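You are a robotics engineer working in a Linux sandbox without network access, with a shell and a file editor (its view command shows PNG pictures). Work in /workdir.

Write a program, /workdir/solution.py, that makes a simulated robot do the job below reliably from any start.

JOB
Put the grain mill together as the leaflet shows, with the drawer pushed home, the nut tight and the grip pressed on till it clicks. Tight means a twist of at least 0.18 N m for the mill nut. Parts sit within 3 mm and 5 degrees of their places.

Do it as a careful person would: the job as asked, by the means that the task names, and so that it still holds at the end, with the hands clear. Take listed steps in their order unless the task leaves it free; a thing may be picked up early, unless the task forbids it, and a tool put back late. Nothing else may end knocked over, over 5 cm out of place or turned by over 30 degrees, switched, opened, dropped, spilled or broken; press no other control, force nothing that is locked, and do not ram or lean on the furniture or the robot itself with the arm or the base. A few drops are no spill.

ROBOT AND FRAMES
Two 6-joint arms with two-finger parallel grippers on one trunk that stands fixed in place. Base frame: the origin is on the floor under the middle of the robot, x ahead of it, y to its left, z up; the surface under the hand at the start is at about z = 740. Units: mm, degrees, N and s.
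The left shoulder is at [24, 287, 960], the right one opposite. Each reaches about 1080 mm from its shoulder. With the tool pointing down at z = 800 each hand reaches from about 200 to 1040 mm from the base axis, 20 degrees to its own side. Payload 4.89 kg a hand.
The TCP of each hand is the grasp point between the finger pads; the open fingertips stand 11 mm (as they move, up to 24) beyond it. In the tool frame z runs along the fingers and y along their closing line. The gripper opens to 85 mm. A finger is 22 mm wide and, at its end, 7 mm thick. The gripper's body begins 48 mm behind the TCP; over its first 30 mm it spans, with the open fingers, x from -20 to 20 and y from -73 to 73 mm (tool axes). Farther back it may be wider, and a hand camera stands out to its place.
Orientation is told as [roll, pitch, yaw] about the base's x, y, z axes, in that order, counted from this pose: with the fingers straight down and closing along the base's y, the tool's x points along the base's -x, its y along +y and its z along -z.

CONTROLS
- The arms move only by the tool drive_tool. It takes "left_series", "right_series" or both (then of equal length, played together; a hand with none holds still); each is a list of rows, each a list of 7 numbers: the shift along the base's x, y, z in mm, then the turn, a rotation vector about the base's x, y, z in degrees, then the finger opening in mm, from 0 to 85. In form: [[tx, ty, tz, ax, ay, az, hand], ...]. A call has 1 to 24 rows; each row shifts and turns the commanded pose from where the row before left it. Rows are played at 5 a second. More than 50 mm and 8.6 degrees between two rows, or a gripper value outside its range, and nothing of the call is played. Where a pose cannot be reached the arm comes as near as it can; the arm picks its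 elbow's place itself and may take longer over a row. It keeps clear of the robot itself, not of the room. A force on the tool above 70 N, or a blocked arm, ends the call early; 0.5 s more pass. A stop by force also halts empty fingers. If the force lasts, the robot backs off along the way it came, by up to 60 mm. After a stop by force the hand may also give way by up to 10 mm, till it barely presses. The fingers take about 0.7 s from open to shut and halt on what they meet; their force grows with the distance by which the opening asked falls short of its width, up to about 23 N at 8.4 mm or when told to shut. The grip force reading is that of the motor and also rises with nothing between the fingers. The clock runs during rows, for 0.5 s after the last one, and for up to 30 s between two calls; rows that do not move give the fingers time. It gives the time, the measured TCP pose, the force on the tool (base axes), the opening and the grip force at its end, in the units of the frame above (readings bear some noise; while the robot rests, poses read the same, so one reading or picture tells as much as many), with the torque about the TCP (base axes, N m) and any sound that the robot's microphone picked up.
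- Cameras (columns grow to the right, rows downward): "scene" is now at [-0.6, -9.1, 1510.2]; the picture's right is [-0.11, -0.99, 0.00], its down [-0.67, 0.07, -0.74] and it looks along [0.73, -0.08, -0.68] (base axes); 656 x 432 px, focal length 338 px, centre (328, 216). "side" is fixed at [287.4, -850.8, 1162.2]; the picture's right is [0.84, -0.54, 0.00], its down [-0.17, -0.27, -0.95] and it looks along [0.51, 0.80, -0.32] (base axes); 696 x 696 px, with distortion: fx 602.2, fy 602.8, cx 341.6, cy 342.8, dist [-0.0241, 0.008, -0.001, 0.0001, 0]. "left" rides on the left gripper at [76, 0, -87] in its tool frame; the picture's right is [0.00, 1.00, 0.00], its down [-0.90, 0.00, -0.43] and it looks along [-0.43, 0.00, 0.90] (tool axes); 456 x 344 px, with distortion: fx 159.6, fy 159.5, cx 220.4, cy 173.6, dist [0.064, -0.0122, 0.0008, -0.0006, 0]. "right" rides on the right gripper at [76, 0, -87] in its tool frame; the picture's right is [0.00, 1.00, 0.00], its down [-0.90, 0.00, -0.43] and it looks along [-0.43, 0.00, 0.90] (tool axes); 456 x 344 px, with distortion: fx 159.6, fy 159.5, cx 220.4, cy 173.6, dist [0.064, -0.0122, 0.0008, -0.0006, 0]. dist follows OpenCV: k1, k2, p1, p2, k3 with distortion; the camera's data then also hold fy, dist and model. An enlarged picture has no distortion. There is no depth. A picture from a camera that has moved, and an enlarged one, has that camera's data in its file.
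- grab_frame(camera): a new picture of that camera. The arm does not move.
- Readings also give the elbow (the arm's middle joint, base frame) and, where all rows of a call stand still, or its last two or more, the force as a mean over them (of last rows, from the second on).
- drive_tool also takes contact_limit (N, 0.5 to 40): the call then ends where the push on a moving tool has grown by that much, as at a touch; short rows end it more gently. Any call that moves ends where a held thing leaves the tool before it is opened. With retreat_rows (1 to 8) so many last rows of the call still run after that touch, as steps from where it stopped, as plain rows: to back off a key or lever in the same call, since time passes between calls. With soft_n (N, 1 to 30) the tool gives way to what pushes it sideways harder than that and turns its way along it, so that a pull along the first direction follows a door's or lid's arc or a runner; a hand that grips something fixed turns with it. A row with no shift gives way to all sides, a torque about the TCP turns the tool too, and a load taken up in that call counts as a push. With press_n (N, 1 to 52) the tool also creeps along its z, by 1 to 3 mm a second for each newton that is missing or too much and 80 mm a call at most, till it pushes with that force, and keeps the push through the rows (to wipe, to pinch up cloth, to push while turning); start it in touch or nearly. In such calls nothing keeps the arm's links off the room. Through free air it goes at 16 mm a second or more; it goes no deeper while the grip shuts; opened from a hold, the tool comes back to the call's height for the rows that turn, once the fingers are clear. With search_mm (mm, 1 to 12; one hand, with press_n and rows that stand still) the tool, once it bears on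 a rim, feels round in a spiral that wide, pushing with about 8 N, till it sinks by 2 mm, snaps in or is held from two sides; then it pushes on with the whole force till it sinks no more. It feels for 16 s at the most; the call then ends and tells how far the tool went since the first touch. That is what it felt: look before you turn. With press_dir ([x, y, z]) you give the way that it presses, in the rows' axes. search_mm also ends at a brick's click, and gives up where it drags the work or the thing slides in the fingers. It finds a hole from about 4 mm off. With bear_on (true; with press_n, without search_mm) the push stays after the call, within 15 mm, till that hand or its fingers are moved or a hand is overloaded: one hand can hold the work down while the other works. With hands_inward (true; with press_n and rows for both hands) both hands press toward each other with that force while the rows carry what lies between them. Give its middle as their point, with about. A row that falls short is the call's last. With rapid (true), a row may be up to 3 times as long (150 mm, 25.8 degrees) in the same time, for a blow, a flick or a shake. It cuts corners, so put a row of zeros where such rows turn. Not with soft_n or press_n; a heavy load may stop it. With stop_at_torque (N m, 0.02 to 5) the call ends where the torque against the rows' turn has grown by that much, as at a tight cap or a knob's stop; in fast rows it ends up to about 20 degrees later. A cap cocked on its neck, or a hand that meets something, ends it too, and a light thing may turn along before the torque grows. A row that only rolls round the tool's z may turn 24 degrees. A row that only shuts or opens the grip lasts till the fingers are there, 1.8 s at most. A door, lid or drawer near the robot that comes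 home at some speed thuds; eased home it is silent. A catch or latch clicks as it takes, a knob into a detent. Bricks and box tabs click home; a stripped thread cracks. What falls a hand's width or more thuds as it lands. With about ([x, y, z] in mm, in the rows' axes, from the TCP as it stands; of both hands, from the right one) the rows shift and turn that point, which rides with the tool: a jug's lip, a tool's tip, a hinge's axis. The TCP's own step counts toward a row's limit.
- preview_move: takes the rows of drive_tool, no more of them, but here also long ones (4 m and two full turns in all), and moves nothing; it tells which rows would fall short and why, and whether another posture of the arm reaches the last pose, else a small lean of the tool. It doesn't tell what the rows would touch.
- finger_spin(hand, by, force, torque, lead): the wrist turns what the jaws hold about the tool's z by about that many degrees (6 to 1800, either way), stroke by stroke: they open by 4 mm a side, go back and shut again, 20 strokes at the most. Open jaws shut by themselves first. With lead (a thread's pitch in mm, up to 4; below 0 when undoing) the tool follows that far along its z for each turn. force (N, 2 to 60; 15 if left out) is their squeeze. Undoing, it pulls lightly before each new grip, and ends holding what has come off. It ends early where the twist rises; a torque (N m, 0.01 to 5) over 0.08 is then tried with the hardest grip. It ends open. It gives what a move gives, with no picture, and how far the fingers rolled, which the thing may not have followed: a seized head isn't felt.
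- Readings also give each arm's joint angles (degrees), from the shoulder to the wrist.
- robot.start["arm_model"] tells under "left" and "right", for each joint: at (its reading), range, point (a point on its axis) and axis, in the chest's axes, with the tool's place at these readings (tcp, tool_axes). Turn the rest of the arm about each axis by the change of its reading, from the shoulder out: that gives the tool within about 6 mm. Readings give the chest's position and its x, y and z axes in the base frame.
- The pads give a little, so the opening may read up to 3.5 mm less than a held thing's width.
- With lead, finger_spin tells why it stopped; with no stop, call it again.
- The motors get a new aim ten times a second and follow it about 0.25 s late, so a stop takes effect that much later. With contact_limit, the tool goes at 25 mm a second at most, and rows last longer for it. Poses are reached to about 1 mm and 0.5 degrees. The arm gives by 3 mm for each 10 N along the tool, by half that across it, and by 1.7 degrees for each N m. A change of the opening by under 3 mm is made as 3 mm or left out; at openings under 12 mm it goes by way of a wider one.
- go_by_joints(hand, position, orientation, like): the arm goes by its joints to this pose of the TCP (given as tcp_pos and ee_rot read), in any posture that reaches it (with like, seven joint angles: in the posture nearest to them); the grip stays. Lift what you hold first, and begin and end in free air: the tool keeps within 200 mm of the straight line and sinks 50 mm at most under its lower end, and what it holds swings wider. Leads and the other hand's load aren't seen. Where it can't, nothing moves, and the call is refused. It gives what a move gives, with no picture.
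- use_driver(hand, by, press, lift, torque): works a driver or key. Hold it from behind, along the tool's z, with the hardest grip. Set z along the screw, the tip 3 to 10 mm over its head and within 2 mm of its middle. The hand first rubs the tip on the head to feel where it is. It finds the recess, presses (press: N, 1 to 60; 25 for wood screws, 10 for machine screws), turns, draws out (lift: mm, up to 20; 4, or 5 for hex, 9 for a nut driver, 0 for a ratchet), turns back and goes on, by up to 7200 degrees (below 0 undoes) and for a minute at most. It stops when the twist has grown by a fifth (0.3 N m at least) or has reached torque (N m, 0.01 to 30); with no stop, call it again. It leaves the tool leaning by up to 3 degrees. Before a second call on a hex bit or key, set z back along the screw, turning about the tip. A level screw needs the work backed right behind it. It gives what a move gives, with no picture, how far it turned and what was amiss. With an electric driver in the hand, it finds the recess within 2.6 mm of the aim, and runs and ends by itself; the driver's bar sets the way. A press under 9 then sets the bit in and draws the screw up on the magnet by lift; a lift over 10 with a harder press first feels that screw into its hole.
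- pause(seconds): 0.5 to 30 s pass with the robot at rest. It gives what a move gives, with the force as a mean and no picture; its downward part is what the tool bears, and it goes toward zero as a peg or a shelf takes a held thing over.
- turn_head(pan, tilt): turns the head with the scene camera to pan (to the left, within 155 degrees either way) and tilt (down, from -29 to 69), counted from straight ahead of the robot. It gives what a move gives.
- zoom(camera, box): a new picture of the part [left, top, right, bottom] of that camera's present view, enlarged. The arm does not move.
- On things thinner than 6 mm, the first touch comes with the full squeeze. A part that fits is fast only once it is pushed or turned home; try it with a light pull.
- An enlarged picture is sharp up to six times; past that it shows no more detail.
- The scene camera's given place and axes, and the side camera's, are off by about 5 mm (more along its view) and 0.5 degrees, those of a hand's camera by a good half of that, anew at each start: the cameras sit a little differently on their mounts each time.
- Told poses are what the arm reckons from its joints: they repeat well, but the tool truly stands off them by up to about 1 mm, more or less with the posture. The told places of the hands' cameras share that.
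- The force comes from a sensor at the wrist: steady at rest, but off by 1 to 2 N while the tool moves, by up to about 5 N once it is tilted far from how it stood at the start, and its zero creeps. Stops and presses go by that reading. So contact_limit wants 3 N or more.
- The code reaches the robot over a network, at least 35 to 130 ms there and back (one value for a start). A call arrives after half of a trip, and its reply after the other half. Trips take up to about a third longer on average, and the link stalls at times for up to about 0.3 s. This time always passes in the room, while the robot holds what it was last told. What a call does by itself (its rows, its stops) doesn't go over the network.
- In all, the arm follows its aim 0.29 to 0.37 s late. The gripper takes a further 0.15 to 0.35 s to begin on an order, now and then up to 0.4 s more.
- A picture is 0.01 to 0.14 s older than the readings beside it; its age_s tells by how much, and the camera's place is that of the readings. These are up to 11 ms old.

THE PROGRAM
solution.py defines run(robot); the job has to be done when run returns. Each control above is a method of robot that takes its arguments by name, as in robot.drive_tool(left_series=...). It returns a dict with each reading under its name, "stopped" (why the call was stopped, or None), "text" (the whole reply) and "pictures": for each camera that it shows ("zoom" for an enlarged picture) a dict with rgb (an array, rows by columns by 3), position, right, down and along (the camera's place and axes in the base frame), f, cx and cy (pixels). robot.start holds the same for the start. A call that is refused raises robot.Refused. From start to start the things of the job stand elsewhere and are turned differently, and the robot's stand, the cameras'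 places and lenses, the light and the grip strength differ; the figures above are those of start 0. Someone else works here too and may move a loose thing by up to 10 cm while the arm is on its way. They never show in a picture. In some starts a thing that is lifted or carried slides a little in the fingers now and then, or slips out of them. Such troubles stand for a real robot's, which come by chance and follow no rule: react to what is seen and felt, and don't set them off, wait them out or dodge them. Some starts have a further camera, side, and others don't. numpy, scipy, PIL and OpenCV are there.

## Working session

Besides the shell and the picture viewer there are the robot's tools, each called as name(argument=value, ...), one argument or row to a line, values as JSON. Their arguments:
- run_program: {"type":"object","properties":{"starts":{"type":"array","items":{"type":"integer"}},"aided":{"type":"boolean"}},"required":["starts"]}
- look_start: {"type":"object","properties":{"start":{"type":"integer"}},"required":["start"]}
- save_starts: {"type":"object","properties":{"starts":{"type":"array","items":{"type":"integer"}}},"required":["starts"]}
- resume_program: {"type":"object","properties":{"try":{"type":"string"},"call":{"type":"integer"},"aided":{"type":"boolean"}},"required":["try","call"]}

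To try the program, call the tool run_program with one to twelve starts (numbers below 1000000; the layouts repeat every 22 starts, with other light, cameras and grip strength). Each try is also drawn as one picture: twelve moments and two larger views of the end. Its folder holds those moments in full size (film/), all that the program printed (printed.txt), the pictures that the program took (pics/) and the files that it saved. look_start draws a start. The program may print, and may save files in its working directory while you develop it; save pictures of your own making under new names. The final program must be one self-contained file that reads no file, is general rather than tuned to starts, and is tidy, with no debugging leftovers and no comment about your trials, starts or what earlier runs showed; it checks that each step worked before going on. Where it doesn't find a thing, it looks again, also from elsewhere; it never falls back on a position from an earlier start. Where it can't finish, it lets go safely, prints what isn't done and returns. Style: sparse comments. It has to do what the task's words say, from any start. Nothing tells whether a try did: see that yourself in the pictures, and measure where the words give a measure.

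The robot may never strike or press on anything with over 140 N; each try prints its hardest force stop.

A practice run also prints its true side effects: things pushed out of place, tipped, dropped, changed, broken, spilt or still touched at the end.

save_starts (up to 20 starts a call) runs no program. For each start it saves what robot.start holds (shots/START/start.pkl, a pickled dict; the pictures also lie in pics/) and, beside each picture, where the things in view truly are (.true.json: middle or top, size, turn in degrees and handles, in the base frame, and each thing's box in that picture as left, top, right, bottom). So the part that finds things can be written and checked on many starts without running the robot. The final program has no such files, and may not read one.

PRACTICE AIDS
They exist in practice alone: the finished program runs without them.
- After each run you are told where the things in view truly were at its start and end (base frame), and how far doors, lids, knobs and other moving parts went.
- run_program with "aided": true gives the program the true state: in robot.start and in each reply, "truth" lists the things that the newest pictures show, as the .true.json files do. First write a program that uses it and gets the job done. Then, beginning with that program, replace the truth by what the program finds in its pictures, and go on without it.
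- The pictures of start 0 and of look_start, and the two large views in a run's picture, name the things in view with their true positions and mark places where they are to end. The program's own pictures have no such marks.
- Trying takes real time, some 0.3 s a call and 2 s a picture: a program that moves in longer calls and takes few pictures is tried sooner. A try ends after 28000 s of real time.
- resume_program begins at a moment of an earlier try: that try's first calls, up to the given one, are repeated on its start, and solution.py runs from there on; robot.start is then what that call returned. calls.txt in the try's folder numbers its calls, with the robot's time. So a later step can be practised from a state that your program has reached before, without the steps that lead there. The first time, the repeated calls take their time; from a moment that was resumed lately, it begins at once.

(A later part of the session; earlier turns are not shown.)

```bash
cd /workdir; cat src/a_geo.py src/b_parts.py
```

```text
"""Assembles the grain mill: finds each part by fitting its shape to the hand cameras' pictures, plans a
clear grasp and path, fits the part by sight and touch, and checks it before going on."""
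import itertools
from collections import namedtuple
from functools import cached_property

import cv2
import numpy as np
from scipy.spatial import cKDTree
from scipy.spatial.transform import Rotation

UP = np.array([0.0, 0.0, 1.0])


# ---------------------------------------------------------------- poses

def turn(axis, degrees):
    axis = np.eye(3)['xyz'.index(axis)] if isinstance(axis, str) else unit(axis)
    T = np.eye(4)
    T[:3, :3] = Rotation.from_rotvec(axis * degrees, degrees=True).as_matrix()
    return T


def shift(x=0.0, y=0.0, z=0.0):
    T = np.eye(4)
    T[:3, 3] = x, y, z
    return T


def inverse(T):
    I = np.eye(4)
    I[:3, :3] = T[:3, :3].T
    I[:3, 3] = -T[:3, :3].T @ T[:3, 3]
    return I


def apply(T, points):
    return np.asarray(points, float) @ T[:3, :3].T + T[:3, 3]


def unit(v):
    v = np.asarray(v, float)
    return v / np.maximum(np.linalg.norm(v, axis=-1, keepdims=True), 1e-12)


def wrap(angle, period=360.0):
    return (angle + period / 2) % period - period / 2


def heading(v):
    return float(np.degrees(np.arctan2(v[1], v[0])))


def angle_between(a, b):
    return float(np.degrees(np.arccos(np.clip(unit(a) @ unit(b), -1, 1))))


def twist_between(A, B):
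    return Rotation.from_matrix(B[:3, :3] @ A[:3, :3].T).as_rotvec(degrees=True)


def distance(A, B):
    return float(np.linalg.norm(A[:3, 3] - B[:3, 3]))


def nudged(T, step, about=None):
    """T shifted by step[:3] and turned by step[3:] (degrees) round a point, by default its own origin."""
    about = T[:3, 3] if about is None else about
    D = np.eye(4)
    D[:3, :3] = Rotation.from_rotvec(step[3:], degrees=True).as_matrix()
    D[:3, 3] = about + step[:3] - D[:3, :3] @ about
    return D @ T


# ---------------------------------------------------------------- shapes

class Shape:
    """Coloured triangles, and edges that each know the normals of their two faces."""

    def __init__(self):
        self.tris, self.paint, self.edges = [], [], []
        self.frame = np.eye(4)

    def at(self, frame):
        self.frame = frame
        return self

    def face(self, corners, paint):
        corners = apply(self.frame, corners)
        for i in range(1, len(corners) - 1):
            self.tris.append(corners[[0, i, i + 1]])
            self.paint.append(paint)
        return self

    def edge(self, a, b, n1, n2, sharp=True):
        R = self.frame[:3, :3]
        self.edges.append([*apply(self.frame, a), *apply(self.frame, b), *R @ n1, *R @ n2, sharp])

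    def wall(self, outline, z0, z1, paint, rims=(True, True)):
        outline = np.asarray(outline, float)
        sides = np.roll(outline, -1, 0) - outline
        normals = unit(np.c_[sides[:, 1], -sides[:, 0], np.zeros(len(sides))])
        for i, (a, b) in enumerate(zip(outline, outline + sides)):
            self.face([(*a, z0), (*b, z0), (*b, z1), (*a, z1)], paint)
            self.edge((*a, z0), (*a, z1), normals[i - 1], normals[i], normals[i - 1] @ normals[i] < 0.8)
            for z, n, wanted in ((z0, -UP, rims[0]), (z1, UP, rims[1])):
                if wanted:
                    self.edge((*a, z), (*b, z), normals[i], n)
        return self

    def prism(self, outline, z0, z1, paint, rims=(True, True)):
        self.face([(*p, z1) for p in outline], paint)
        self.face([(*p, z0) for p in outline[::-1]], paint)
        return self.wall(outline, z0, z1, paint, rims)

    def box(self, x0, x1, y0, y1, z0, z1, paint, rims=(True, True)):
        return self.prism(rectangle(x0, x1, y0, y1), z0, z1, paint, rims)

    def lathe(self, profile, paint, n=36):
        """Turns (radius, height) points, listed with the solid on their left, about z."""
        profile = np.asarray(profile, float)
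        paints = [paint] * len(profile) if isinstance(paint, str) else paint
        slopes = unit(np.diff(profile, axis=0))

        def point(j, k):
            a = 2 * np.pi * k / n
            return profile[j, 0] * np.cos(a), profile[j, 0] * np.sin(a), profile[j, 1]

        def normal(j, k):
            a = 2 * np.pi * (k + 0.5) / n
            return np.array([slopes[j, 1] * np.cos(a), slopes[j, 1] * np.sin(a), -slopes[j, 0]])

        for j, k in itertools.product(range(len(slopes)), range(n)):
            self.face([point(j, k), point(j, k + 1), point(j + 1, k + 1), point(j + 1, k)], paints[j])
            self.edge(point(j, k), point(j + 1, k), normal(j, k - 1), normal(j, k), False)
            if j and profile[j, 0] > 0:
                sharp = slopes[j - 1] @ slopes[j] < 0.75 or paints[j - 1] != paints[j]
                self.edge(point(j, k), point(j, k + 1), normal(j - 1, k), normal(j, k), sharp)
        return self

    def done(self, spacing=2.0):
        tris, edges = np.array(self.tris), np.array(self.edges, float)
        cross = np.cross(tris[:, 1] - tris[:, 0], tris[:, 2] - tris[:, 0])
        area = np.linalg.norm(cross, axis=1) / 2
        real = area > 1e-6
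        self.tris, self.normals, area = tris[real], unit(cross[real]), area[real]
        self.paint = np.array(self.paint)[real]

        length = np.linalg.norm(edges[:, 3:6] - edges[:, :3], axis=1)
        counts = np.maximum(1, np.round(length / spacing)).astype(int)
        self.owner = np.repeat(np.arange(len(edges)), counts)
        self.along = np.concatenate([(np.arange(c) + 0.5) / c for c in counts])[:, None]
        e = edges[self.owner]
        self.dots = e[:, :3] + self.along * (e[:, 3:6] - e[:, :3])
        self.tangents, self.sides = unit(e[:, 3:6] - e[:, :3]), e[:, 6:12].reshape(-1, 2, 3)
        self.sharp, self.span = e[:, 12] > 0, (length / counts)[self.owner]

        rng = np.random.default_rng(0)
        count = int(np.clip(area.sum() / 20, 600, 3000))
        self.skin_face = rng.permutation(np.searchsorted(np.cumsum(area), (np.arange(count) + 0.5) / count * area.sum()))
        self.skin = np.einsum('nk,nkj->nj', rng.dirichlet(np.ones(3), count), self.tris[self.skin_face])
        corners = self.tris.reshape(-1, 3)
        self.low, self.high = corners.min(0), corners.max(0)
        self.middle = (self.low + self.high) / 2
        self.radius = float(np.linalg.norm(corners - self.middle, axis=1).max())
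        cloud = np.vstack([corners, self.dots, self.skin])
        self.cloud = cloud[np.unique(np.floor(cloud / 5).astype(int), axis=0, return_index=True)[1]]
        return self

    def exposed(self, pose, count=60):
        """A few surface points and edge points that are not turned towards the floor."""
        up = pose[2, :3]
        skin = np.flatnonzero(self.normals[self.skin_face] @ up > -0.1)[:count]
        level = self.sides @ up
        dots = np.flatnonzero(np.where(self.sharp, level.max(1) > -0.1, np.abs(level.mean(1)) < 0.65))
        return skin, np.random.default_rng(0).permutation(dots)[:2 * count]


def rectangle(x0, x1, y0, y1):
    return [(x0, y0), (x1, y0), (x1, y1), (x0, y1)]


def arc(x, y, radius, start, end, n):
    return [(x + radius * np.cos(a), y + radius * np.sin(a)) for a in np.radians(np.linspace(start, end, n))]


def rounded_square(half, radius):
    c = half - radius
    return [p for k, (x, y) in enumerate(((c, c), (-c, c), (-c, -c), (c, -c)))
            for p in arc(x, y, radius, 90 * k, 90 * k + 90, 6)]


def hexagon(across, start=0.0):
    return arc(0, 0, across / np.sqrt(3), start, start + 300, 6)
# ---------------------------------------------------------------- the things on the table (mm)

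TABLE = 740.0
BOARD = 8.0
SHAFT_TOP = 203.0
CRANK_THROW = 85.0


def housing_shape():
    s = Shape().prism(rounded_square(84.7, 18), 0, 13.5, 'iron')
    s.wall([(-54.7, -49.3), (-43.3, -49.3), (-43.3, 48), (43.3, 48), (43.3, -49.3), (54.7, -49.3), (54.7, 60),
            (-54.7, 60)], 13.5, 70, 'wood', (True, False))
    s.box(-58.6, 58.6, -51, 62.6, 70, 80.6, 'wood')
    s.lathe([(33.4, 80.6), (33.4, 83), (0, 83)], 'steel', 48).box(-25.8, 25.8, -1.9, 1.9, 83, 87, 'steel')
    return s.lathe([(3.9, 83), (3.9, SHAFT_TOP - 1.1), (2.8, SHAFT_TOP), (0, SHAFT_TOP)], 'steel', 16).done(2.5)


def drawer_shape():
    s = Shape().box(-51.6, 51.6, -7.6, 0, 0, 52.4, 'wood').box(-39, 39, 89.3, 93.5, 0, 49.8, 'wood')
    s.prism([(37.3, 0), (42.1, 0), (42.1, 91), (39.5, 93.5), (37.3, 93.5)], 0, 51.7, 'wood')
    s.prism([(-37.3, 93.5), (-39.5, 93.5), (-42.1, 91), (-42.1, 0), (-37.3, 0)], 0, 51.7, 'wood')
    s.box(-37.3, 37.3, 0, 89.3, 0, 4, 'wood', (False, False))
    s.at(shift(z=27.8) @ turn('x', 90))
    return s.lathe([(4.5, 7.6), (4.5, 15.2), (8.5, 17), (8.5, 27), (0, 27)], 'brass', 20).done(2.5)


def bed_shape():
    return Shape().lathe([(4.4, 0), (29, 0), (29, 20), (4.4, 20), (4.4, 0)], 'granite', 48).done()


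def furrow_shape():
    s = Shape()
    for k in range(12):
        s.at(turn('z', 30 * k)).box(7.5, 25.6, 4.1, 5.6, 19.9, 20, 'dark', (False, True))
    return s.done()


def hex_shape():
    s = Shape().wall(hexagon(17.1, 30), 75.5, 83, 'steel')
    for a, b in zip(hexagon(17.1, 30), hexagon(17.1, 90)):
        s.face([(*np.multiply(a, 0.46), 83), (*a, 83), (*b, 83), (*np.multiply(b, 0.46), 83)], 'steel')
    return s


def runner_shape():
    s = hex_shape().lathe([(4.5, 0), (29, 0), (29, 19.6), (11.8, 19.6), (11.8, 74.3), (10.8, 75.5), (8, 75.5)],
                          ['granite'] * 3 + ['steel'] * 3, 48)
    return s.lathe([(5.2, 83.02), (4.5, 83.02), (4.5, 0), (5.2, -0.02)], 'dark', 20).done()


def hopper_shape():
    profile = [(34.5, 0), (38.1, 0), (38.1, 46.2), (26.4, 53.2), (52.7, 76), (52.7, 92), (53.2, 92.1), (53.2, 94.3),
               (49, 94.3), (49, 76.2), (18.9, 52.2), (18.9, 48), (34.5, 42), (34.5, 0)]
    return Shape().lathe(profile, ['cream'] * 6 + ['iron'] * 2 + ['cream'] * 5, 48).done(2.5)


def crank_shape():
    hub = arc(0, 0, 16.6, 44, 141, 9)
    side = arc(CRANK_THROW, 0, 11.1, 0, 131, 9) + hub + [(-29.7, 10.5)]
    outline = side + [(x, -y) for x, y in side[:0:-1]]
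    s = Shape().wall(outline, 0, 7.8, 'iron').wall(hexagon(17.5, 30)[::-1], 0, 7.8, 'iron')
    pieces = [arc(CRANK_THROW, 0, 11.1, 0, 345, 24), [(8.8, -11.6), (78, -8.4), (78, 8.4), (8.8, 11.6)],
              rectangle(-30, -8.8, -10.5, 10.5)]
    for a in (30, 90, 210, 270):
        pieces.append(arc(0, 0, 10.1, a + 60, a, 2) + arc(0, 0, 16.6, a, a + 60, 5))
    for piece in pieces:
        s.face([(*p, 7.8) for p in piece], 'iron').face([(*p, 0) for p in piece[::-1]], 'iron')
    s.at(shift(-47.8)).lathe([(0, 0), (20.8, 0), (20.8, 10.2), (0, 10.2)], 'iron')
    return s.at(shift(CRANK_THROW)).lathe([(3.6, 7.8), (3.6, 28.8), (2.6, 29.8), (0, 29.8)], 'steel', 16).done()


def washer_shape():
    return Shape().lathe([(4.25, 0), (12.8, 0), (12.8, 3.8), (4.25, 3.8), (4.25, 0)], 'steel').done()


def nut_shape():
    return Shape().lathe([(4.2, 0), (7.2, 0), (7.2, 5), (14.4, 5), (14.4, 16.2), (4.2, 16.2), (4.2, 0)], 'brass').done()


def grip_shape():
    profile = [(0, 20), (3.9, 20), (3.9, 0), (8.5, 0), (10.2, 9.7), (14, 22.7), (15.1, 30.9), (12.1, 38.4), (0, 41.5)]
    return Shape().lathe(profile, 'wood').done()


def rests_shape():
    s = Shape()
    for x, y, half_x, half_y in ((29, 84.5, 4.5, 24.5), (-88, 84.5, 4.5, 24.5), (69.5, 0, 4, 15)):
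        s.box(x - half_x, x + half_x, y - half_y, y + half_y, BOARD, 2 * BOARD, 'board')
    return s.done()


def leaflet_shape():
    s = Shape().box(-210, 210, -96, 96.5, 0, 5, 'paper', (False, False)).at(shift(0, -99, 6) @ turn('x', -30.6))
    for z in range(0, 300, 10):
        s.face([(x, 0, h) for x, h in rectangle(-210, 210, z, z + 10)], 'paper')
    s.face([(x, -0.1, z) for x, z in rectangle(87, 154.5, 10.5, 79)], 'iron')
    lines = [((-203, 96), (203, 96)), ((-203, 183), (203, 183)), ((-101.5, 9), (-101.5, 183)), ((49, 9), (49, 96))]
    for corners in (rectangle(-210, 210, 0, 300), rectangle(87, 154.5, 10.5, 79)):
        lines += zip(corners, corners[1:] + corners[:1])
    front = np.array([0.0, -1.0, 0.0])
    for a, b in lines:
        s.edge((a[0], 0, a[1]), (b[0], 0, b[1]), front, front)
    return s.done(6)


SHAPES = {'housing': housing_shape(), 'drawer': drawer_shape(), 'bed stone': bed_shape(), 'runner': runner_shape(),
          'hopper': hopper_shape(), 'crank': crank_shape(), 'washer': washer_shape(), 'nut': nut_shape(),
          'grip': grip_shape(), 'rests': rests_shape(), 'leaflet': leaflet_shape(),
          'board': Shape().box(-120, 120, -130, 130, 0, BOARD, 'board').done(4)}
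FURROWS = furrow_shape()
SHAFT_TIP = Shape().lathe([(3.9, SHAFT_TOP - 40), (3.9, SHAFT_TOP - 1.1), (2.8, SHAFT_TOP), (0, SHAFT_TOP)], 'steel', 32).done(0.7)
```

```bash
cd /workdir; cat src/c_see.py src/cc_find.py
```

```text
# ---------------------------------------------------------------- pictures

PIXEL_SHIFT = -0.5
FAINT_EDGE = 3.0


def hidden(eye, q, things, slack=1.0):
    """Which points (in the eye's frame) lie behind one of the (shape, pose) things."""
    covered = np.zeros(len(q), bool)
    rays = unit(q)
    ends = (q - slack * rays).astype(np.float32)
    for shape, pose in things:
        T = inverse(eye) @ pose
        middle = apply(T, shape.middle)
        near = np.flatnonzero(~covered & (np.linalg.norm(np.cross(rays, middle), axis=1) < shape.radius))
        if not len(near):
            continue
        tris, normals = apply(T, shape.tris), shape.normals @ T[:3, :3].T
        offset = np.einsum('ij,ij->i', normals, tris[:, 0])
        tris, normals, offset = tris[offset < 0], normals[offset < 0], offset[offset < 0]
        hit = ends[near] @ normals.T.astype(np.float32) < offset
        for a, b in ((1, 0), (2, 1), (0, 2)):
            hit &= ends[near] @ np.cross(tris[:, a], tris[:, b]).T.astype(np.float32) >= 0
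        covered[near] = hit.any(1)
    return covered


class View:
    """An enlarged picture with its camera; `mounts` holds each camera's correction."""

    def __init__(self, picture, camera, mounts, blockers=()):
        self.rgb = np.asarray(picture['rgb'])
        self.height, self.width = self.rgb.shape[:2]
        self.f, self.centre = float(picture['f']), np.array([picture['cx'], picture['cy']], float) + PIXEL_SHIFT
        self.told = shift(*picture['position'])
        axes = np.array([picture['right'], picture['down'], picture['along']], float).T
        self.told[:3, :3] = Rotation.from_matrix(axes).as_matrix()
        self.camera, self.mounts, self.blockers = camera, mounts, list(blockers)
        self.tone = np.sqrt(cv2.GaussianBlur(self.rgb.astype(np.float32), (0, 0), 0.7) + 6) * 20

    @property
    def pose(self):
        return self.told @ self.mounts[self.camera]

    def local(self, points):
        return apply(inverse(self.pose), points)

    def pixels(self, q):
        return self.centre + self.f * q[..., :2] / np.maximum(q[..., 2:], 1e-3)

    def within(self, uv, margin=3):
        return (uv > margin).all(-1) & (uv[..., 0] < self.width - 1 - margin) & (uv[..., 1] < self.height - 1 - margin)

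    def index(self, uv):
        ij = (uv + 0.5).astype(np.int32)
        return np.clip(ij[..., 1], 0, self.height - 1), np.clip(ij[..., 0], 0, self.width - 1)

    def silhouette(self, things, grow=0):
        mask = np.zeros((self.height, self.width), np.uint8)
        for shape, pose in things:
            q = self.local(apply(pose, shape.tris))
            for corners in self.pixels(q[(q[..., 2] > 22).all(1)]):
                cv2.fillConvexPoly(mask, np.round(np.clip(corners, -9000, 9000)).astype(np.int32), 1)
        return cv2.dilate(mask, np.ones((2 * grow + 1,) * 2, np.uint8)) > 0

    def clear_pixels(self):
        clear = ~self.silhouette(self.blockers, 8)
        clear[[0, -1]] = clear[:, [0, -1]] = False
        return clear.astype(np.uint8)

    def outline(self, shape, pose, others=(), most=500):
        """Indices of the shape's edge points that this view should show."""
        T = inverse(self.pose) @ pose
        q = apply(T, shape.dots)
        facing = np.einsum('nkj,nj->nk', shape.sides @ T[:3, :3].T, q) < 0
        shown = np.where(shape.sharp, facing.any(1), facing[:, 0] != facing[:, 1])
        index = np.flatnonzero(shown & (q[:, 2] > 20) & self.within(self.pixels(q)))
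        if len(index) > 2 * most:
            index = index[np.linspace(0, len(index) - 1, 2 * most).astype(int)]
        index = index[~hidden(self.pose, q[index], [(shape, pose), *others, *(b for b in self.blockers if b[0] is not shape)])]
        return index[np.linspace(0, len(index) - 1, min(most, len(index))).astype(int)]

    def project(self, shape, pose, index):
        """Camera points, pixels, picture normals and picture lengths of the indexed edge points."""
        T = inverse(self.pose) @ pose
        q, t = apply(T, shape.dots[index]), shape.tangents[index] @ T[:3, :3].T
        run = t[:, :2] - q[:, :2] * t[:, 2:] / q[:, 2:]
        normal = unit(np.c_[-run[:, 1], run[:, 0]])
        return q, self.pixels(q), normal, np.minimum(np.linalg.norm(run, axis=1), 1) * shape.span[index]

    def steps_across(self, uv, normal, reach):
        """Offsets along each normal, and the strength of the picture's edge where it peaks there."""
        count = int(np.ceil(reach)) + 2
        offsets = np.arange(-count, count + 1.0)
        sideways = np.c_[normal[:, 1], -normal[:, 0]]
        line = uv[:, None] + offsets[None, :, None] * normal[:, None]
        profile = sum(cv2.remap(self.tone, (line + s * sideways[:, None]).astype(np.float32), None, cv2.INTER_LINEAR,
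                                borderMode=cv2.BORDER_REPLICATE) for s in (-2, -0.7, 0.7, 2)) / 4
        change = (profile[:, 2:] - profile[:, :-2]) / 2
        grey = change.mean(2)
        slope = np.sqrt(grey ** 2 + 3 * ((change - grey[..., None]) ** 2).mean(2))
        before, here, after = slope[:, :-2], slope[:, 1:-1], slope[:, 2:]
        peak = (here >= before) & (here > after)
        exact = offsets[2:-2] + np.where(peak, 0.5 * (before - after) / np.minimum(before - 2 * here + after, -1e-6), 0)
        return exact, np.where(peak, here ** 2 / (here ** 2 + FAINT_EDGE ** 2), 0)

    def match(self, shape, pose, index, reach):
        """For each edge point: miss (mm), weight, and the direction in which moving it closes the miss."""
        q, uv, normal, length = self.project(shape, pose, index)
        scale = q[:, 2] / self.f
        sigma = np.maximum(reach / scale, 1.0)[:, None]
        offsets, strength = self.steps_across(uv, normal, min(2.5 * sigma.max(), 45))
        merit = strength * np.exp(-0.5 * (offsets / sigma) ** 2)
        best = (np.arange(len(q)), merit.argmax(1))
        pull = np.c_[normal, -np.einsum('ij,ij->i', normal, q[:, :2]) / q[:, 2]]
        return offsets[best] * scale, merit[best], length, pull, q


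def fit(shape, pose, views, spread, reaches=(3, 2, 1.2, 0.7, 0.4), others=(), axes=np.eye(3), mount_spread=None):
    """Moves the shape onto the views' edges. `spread` is how far it may be off along and about `axes`; with
    `mount_spread` the camera's mount is corrected too. Returns the pose and the share of its edges that show."""
    prior = np.diag(1 / np.square(np.r_[spread, [1e-4] * 6 if mount_spread is None else mount_spread]))
    basis, moved, share = np.kron(np.eye(2), axes), np.zeros(12), 0.0
    for k, reach in enumerate(np.repeat(reaches, 2)):
        if k % 4 == 0:
            shown = [view.outline(shape, pose, others) for view in views]
        middle = apply(pose, shape.middle)
        H, g, found, total = prior.copy(), -prior @ moved, 0.0, 1e-9
        for view, index in zip(views, shown):
            if len(index) < 5:
                continue
            miss, merit, length, pull, q = view.match(shape, pose, index, reach)
            push = pull @ view.pose[:3, :3].T
            J = np.c_[np.c_[push, np.radians(np.cross(apply(view.pose, q) - middle, push))] @ basis,
                      -pull, -np.radians(np.cross(q, pull))]
            H += J.T @ (J * (merit * length)[:, None])
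            g += J.T @ (merit * length * miss)
            found, total = found + merit @ length, total + length.sum()
        step = np.linalg.solve(H, g)
        moved += step
        pose, share = nudged(pose, basis @ step[:6], middle), found / total
        if mount_spread is not None:
            views[0].mounts[views[0].camera] = views[0].mounts[views[0].camera] @ nudged(np.eye(4), step[6:])
    return pose, share
# Warmth, greenness, lightness and grain of each paint against the table top: usual values, and how far they stray.
PAINTS = {'board': ((-0.21, 0.01, -0.65, 0.02), (0.09, 0.025, 0.35, 0.15)),
          'brass': ((1.05, 0.33, -0.6, 0.2), (0.4, 0.14, 0.8, 0.4)),
          'cream': ((0.15, 0.045, -0.3, 0.04), (0.07, 0.025, 0.5, 0.2)),
          'granite': ((0.04, -0.012, -0.45, 0.18), (0.1, 0.03, 0.45, 0.07)),
          'iron': ((-0.09, 0.05, -1.0, 0.08), (0.1, 0.03, 0.45, 0.3)),
          'paper': ((0.0, -0.01, 0.0, 0.05), (0.1, 0.04, 0.4, 0.3)),
          'steel': ((-0.06, -0.01, -0.2, 0.2), (0.1, 0.03, 0.7, 0.25)),
          'wood': ((0.48, 0.04, -0.4, 0.08), (0.16, 0.06, 0.7, 0.3)),
          'dark': ((0.0, 0.0, -2.0, 0.2), (1.0, 1.0, 1.0, 1.0))}
EDGE_BINS = 12


def blurred(image, sigma):
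    return cv2.GaussianBlur(image.astype(np.float32), (0, 0), sigma)


def as_bytes(shares):
    return (shares * 255).astype(np.uint8)


class Overview(View):
    """Pictures from one place, joined as if taken straight down, with maps of edges and of each paint."""

    def __init__(self, views, extent=480.0):
        eye = views[0].pose[:3, 3]
        frame, f = shift(*eye) @ turn('x', 180), eye[2] - TABLE
        maps, corners = [], []
        for v in views:
            lens = np.array([[v.f, 0, v.centre[0]], [0, v.f, v.centre[1]], [0, 0, 1]])
            maps.append(lens @ v.pose[:3, :3].T @ frame[:3, :3])
            rays = np.array([(x, y, 1) for x in (0, v.width) for y in (0, v.height)]) @ np.linalg.inv(maps[-1]).T
            corners.append(np.clip(f * rays[:, :2] / np.maximum(rays[:, 2:], 0.05), -extent, extent))
        low, size = np.vstack(corners).min(0), np.ceil(np.ptp(np.vstack(corners), axis=0)).astype(int) + 1
        to_ray = np.array([[1 / f, 0, low[0] / f], [0, 1 / f, low[1] / f], [0, 0, 1]])
        total, weight = np.zeros((size[1], size[0], 3), np.float32), np.full((size[1], size[0]), 1e-6, np.float32)
        for v, M in zip(views, maps):
            share = np.minimum(cv2.distanceTransform(v.clear_pixels(), cv2.DIST_L2, 3), 30)
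            share, rgb = (cv2.warpPerspective(im, M @ to_ray, tuple(size), flags=cv2.INTER_LINEAR | cv2.WARP_INVERSE_MAP)
                          for im in (share, blurred(v.rgb, max(0.3, 0.35 * v.f / f))))
            total, weight = total + rgb * share[..., None], weight + share
        self.valid = cv2.erode((weight > 0.5).astype(np.uint8), np.ones((7, 7), np.uint8), borderValue=0) > 0
        picture = dict(rgb=(total / weight[..., None]).astype(np.uint8), f=f, cx=-low[0] - PIXEL_SHIFT,
                       cy=-low[1] - PIXEL_SHIFT, position=eye, right=frame[:3, 0], down=frame[:3, 1], along=frame[:3, 2])
        super().__init__(picture, 'down', {'down': np.eye(4)})
        self.paints, self.edges, self.free = self.paint_maps(), self.edge_maps(), self.valid.copy()
        self.blank = cv2.distanceTransform((~self.valid | (self.edges.max(0) < 50)).astype(np.uint8), cv2.DIST_L2, 3)

    def within(self, uv, margin=3):
        return super().within(uv, margin) & self.valid[self.index(uv)]

    def paint_maps(self):
        logs = np.log(blurred(self.rgb, 1.0) + 4)
        light = logs.mean(2)
        table = np.median(logs[self.valid & (light > np.percentile(light[self.valid], 45))], 0)
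        r, g, b = np.moveaxis(logs - table, 2, 0)
        grain = np.sqrt(np.maximum(blurred(light ** 2, 3) - blurred(light, 3) ** 2, 0))
        traits = r - b, g - (r + b) / 2, (r + g + b) / 3, grain
        return np.stack([as_bytes((1 + sum(((t - m) / s) ** 2 for t, m, s in zip(traits, *paint)) / 6) ** -3)
                         for paint in PAINTS.values()])

    def edge_maps(self):
        xx = yy = xy = 0
        grey = self.tone.mean(2)
        for layer in [grey] + [self.tone[..., k] - grey for k in range(3)]:
            gx, gy = (cv2.Sobel(layer, cv2.CV_32F, *d, scale=1 / 8) for d in ((1, 0), (0, 1)))
            xx, yy, xy = xx + blurred(gx * gx, 1), yy + blurred(gy * gy, 1), xy + blurred(gx * gy, 1)
        maps = []
        for a in np.arange(EDGE_BINS, dtype=np.float32) * 2 * np.pi / EDGE_BINS:
            along = np.maximum((xx - yy) * np.cos(a) + 2 * xy * np.sin(a), 0) / (xx + yy + FAINT_EDGE ** 2)
            maps.append(as_bytes(blurred(cv2.dilate(along ** 2, np.ones((3, 3), np.uint8)), 1.3)))
        return np.stack(maps)

    def spots(self, paint, height, step, radius):
        """Grid cells over the table where the paint shows at that height, with edges nearby."""
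        shows = (self.paints[list(PAINTS).index(paint)] > 115) & self.free & (self.blank < radius)
        rows, columns = np.nonzero(shows[::2, ::2])
        rays = (2 * np.c_[columns, rows] - self.centre) / self.f * [1, -1]
        return np.round((self.pose[:2, 3] + rays * (self.pose[2, 3] - height)) / step).astype(int)

    def tally(self, shape, rest, places):
        """Paint found, paint in sight, edges found and edges in sight, with the shape at each of the places."""
        R, eye = rest[:3, :3], (self.pose[:3, 3] - places).astype(np.float32)

        def look(points):
            rays = points.astype(np.float32) - eye[:, None]
            at = self.index(self.centre.astype(np.float32) + rays[..., :2] / rays[..., 2:] * np.float32([-self.f, self.f]))
            return at, rays, self.free[at]

        def facing(points, normals):
            return np.maximum(unit(eye) @ normals.T, 0) * (eye @ normals.T > (points * normals).sum(1))

        skin, dots = shape.exposed(rest)
        points, normals = apply(rest, shape.skin[skin]), shape.normals[shape.skin_face[skin]] @ R.T
        at, _, free = look(points)
        weight = free * facing(points, normals) / len(skin)
        paints = np.array([list(PAINTS).index(p) for p in shape.paint[shape.skin_face[skin]]])
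        result = [(self.paints[(paints, *at)] * weight).sum(1) / 255, weight.sum(1)]

        points, t = apply(rest, shape.dots[dots]), (shape.tangents[dots] @ R.T).astype(np.float32)
        at, rays, free = look(points)
        sides = shape.sides[dots] @ R.T
        grazing = np.abs(unit(eye) @ sides.mean(1).T) < 0.3
        weight = free * np.where(shape.sharp[dots], facing(points, sides[:, 0]) + facing(points, sides[:, 1]) > 0, grazing) / len(dots)
        run = t[:, :2] - rays[..., :2] * t[:, 2:] / rays[..., 2:]
        bins = np.round(np.arctan2(run[..., 0], run[..., 1]) * EDGE_BINS / np.pi).astype(int) % EDGE_BINS
        return np.array(result + [(self.edges[(bins, *at)] * weight).sum(1) / 255, weight.sum(1)])

    def paint_shown(self, shape, pose, others):
        """How much of the shape's surface is in sight, and how much of that has the right paint."""
        q, normals = self.local(apply(pose, shape.skin[:500])), shape.normals[shape.skin_face[:500]] @ pose[:3, :3].T
        area = -np.einsum('ij,ij->i', unit(q), normals @ self.pose[:3, :3])
        index = np.flatnonzero((area > 0.1) & self.within(self.pixels(q)))
        index = index[~hidden(self.pose, q[index], [(shape, pose), *others])]
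        paints = np.array([list(PAINTS).index(p) for p in shape.paint[shape.skin_face[index]]], int)
        right = self.paints[(paints, *self.index(self.pixels(q[index])))] / 255
        return np.array([right @ area[index], area[index].sum()]) / len(q)


def resting(shape, attitude):
    return shift(z=-apply(attitude, shape.tris.reshape(-1, 3))[:, 2].min()) @ attitude


# How each thing is sought: the paint that gives it away, that paint's height and its distance from the thing's
# anchor, the turns to try, and the attitudes, with the anchor at the origin.
Look = namedtuple('Look', 'paint height reach turns attitudes')
LEVEL = [np.eye(4)]
ON_FLOOR = (4, 4, 0.05, 0.02, 0.02, 4)
LOOKS = {'board': Look('board', 8, 40, range(0, 180, 4), LEVEL),
         'housing': Look('wood', 80, 40, range(0, 360, 6), LEVEL),
         'leaflet': Look('iron', 45, 20, range(-120, -59, 2), [shift(-121, 76)]),
         'hopper': Look('cream', 70, 20, [0], LEVEL),
         'drawer': Look('wood', 30, 15, range(0, 360, 6), [shift(y=-45)]),
         'runner': Look('granite', 24, 12, [0, 20, 40], LEVEL),
         'bed stone': Look('granite', 24, 6, [0], LEVEL),
         'crank': Look('iron', 20, 6, range(0, 360, 5), [shift(48)]),
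         'nut': Look('brass', 20, 6, [0], LEVEL),
         'grip': Look('wood', 24, 6, range(0, 360, 20), [turn('y', 78) @ shift(z=-25)]),
         'washer': Look('steel', 16, 6, [0], LEVEL)}


def judge(shape, pose, overviews, others, spread):
    """Fits a guess to the overviews; returns how well paint and edges agree, and the pose."""
    pose, share = fit(shape, pose, overviews, spread, (3.5, 2.2, 1.4), others)
    right, seen = sum(o.paint_shown(shape, pose, others) for o in overviews)
    return np.sqrt(right / (seen + 0.02)) * share, pose


def search(name, overviews, others, allowed=None, keep=6):
    """The pose of a thing that agrees best with the overviews, and how well. `others` bear it or hide it."""
    shape, look = SHAPES[name], LOOKS[name]
    step = 3.0 if shape.radius < 40 else 6.0 if name == 'board' else 4.0
    for o in overviews:
        o.free = o.valid & ~o.silhouette([(s, T) for s, T in others if s.high[2] > 2 * BOARD], 1)
    cells = np.vstack([o.spots(look.paint, TABLE + look.height, step, shape.radius) for o in overviews])
    if not len(cells):
        return 0.0, None
    pad = int(look.reach / step)
    grid = np.zeros(np.ptp(cells, axis=0) + 2 * pad + 1, np.uint8)
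    grid[tuple((cells - cells.min(0) + pad).T)] = 1
    cells = np.argwhere(Relief.widened(grid, pad)) + cells.min(0) - pad
    floor = Relief(others)
    places = np.c_[cells * step, floor.under(cells * step)]
    if shape.radius < 110:
        places = np.unique(np.vstack([places, np.c_[cells * step, floor.wide[-1][floor.cells(places)]]]).round(1), axis=0)
    places = places[(places[:, 2] < TABLE + 3 * BOARD) & (True if allowed is None else allowed(places))]
    if not len(places):
        return 0.0, None

    def scores(rest, where):
        chunks = np.array_split(where, len(where) // 1500 + 1)
        right, seen, found, edges = np.hstack([sum(o.tally(shape, rest, c) for o in overviews) for c in chunks])
        return np.sqrt(right / (seen + 0.1)), found / (edges + 0.1)

    rests = [turn('z', a) @ resting(shape, T) for T in look.attitudes for a in look.turns]
    if len(places) * len(rests) > 30000 and np.ptp(look.turns) > 90:
        rough = np.max([scores(rest, places)[0] for rest in rests[::len(rests) // 8]], 0)
        places = places[np.argsort(-rough)[:900]]
    table = np.array([np.prod(scores(rest, places), 0) for rest in rests])
    guesses = []
    for k in np.argsort(-table, axis=None)[:3000]:
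        guess = shift(*places[k % len(places)]) @ rests[k // len(places)]
        if all(distance(guess, T) > 7 or np.linalg.norm(twist_between(guess, T)) > 45 for T in guesses):
            guesses.append(guess)
            if len(guesses) == keep:
                break
    score, pose = max((judge(shape, T, overviews, others, ON_FLOOR) for T in guesses), key=lambda r: r[0])
    if shape.radius < 110:
        for start in (pose, shift(z=5) @ pose):
            askew, other = judge(shape, start, overviews, others, (4, 4, 2, 3, 3, 4))
            if askew > 1.12 * score:
                score, pose = askew / 1.12, other
    return score, pose


def shade(view, points):
    uv = view.pixels(view.local(points)).astype(np.float32)
    return np.log(cv2.remap(view.tone.mean(2), uv.reshape(len(uv), -1, 2), None, cv2.INTER_LINEAR,
                            borderMode=cv2.BORDER_REPLICATE)).reshape(uv.shape[:-1])


def furrows_aligned(pose, views):
    """The bed stone's pose, turned so that its furrows match; they repeat every 30 degrees."""
    def lines(*offsets):
        line = [(x, y, 20) for x in np.linspace(9, 24, 12) for y in offsets]
        return np.concatenate([apply(turn('z', a), line) for a in range(0, 360, 30)])

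    poses = np.array([pose @ turn('z', a) for a in np.arange(-15, 15, 0.5)])
    contrast = sum(shade(v, placed(poses, lines(3.6, 6.1))).mean(1) - shade(v, placed(poses, lines(4.5, 5.2))).mean(1) for v in views)
    return poses[np.argmax(contrast)]


def notch_evidence(pose, view, others):
    """For each of the six ways the slot may run: how much darker its mouth is than the stone, and how well it shows."""
    def wall(places):
        return np.array([(np.sqrt(29.1 ** 2 - y ** 2), y, z) for y, z in places])

    inside = wall(itertools.product(np.linspace(-2.2, 2.2, 7), (1, 2, 3, 3.8)))
    around_it = wall([*itertools.product((-4.2, -3.6, 3.6, 4.2), (1, 2, 3, 4)), *itertools.product(np.linspace(-3, 3, 7), (5.2, 5.9))])
    dark, shown = np.zeros(6), np.zeros(6)
    for k in range(12):
        T = pose @ turn('z', 30 * k)
        q = view.local(apply(T, around_it))
        facing = unit(view.pose[:3, 3] - apply(T, (29, 0, 2))) @ T[:3, 0]
        if facing > 0.3 and view.within(view.pixels(q)).all() and not hidden(view.pose, q, others + view.blockers).any():
            tries = np.array([T @ turn('z', a) for a in (-1, 0, 1)])
            step = np.percentile(shade(view, placed(tries, around_it)), 25, 1) - np.percentile(shade(view, placed(tries, inside)), 75, 1)
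            dark[k % 6], shown[k % 6] = step.max(), facing
    return dark, shown
```

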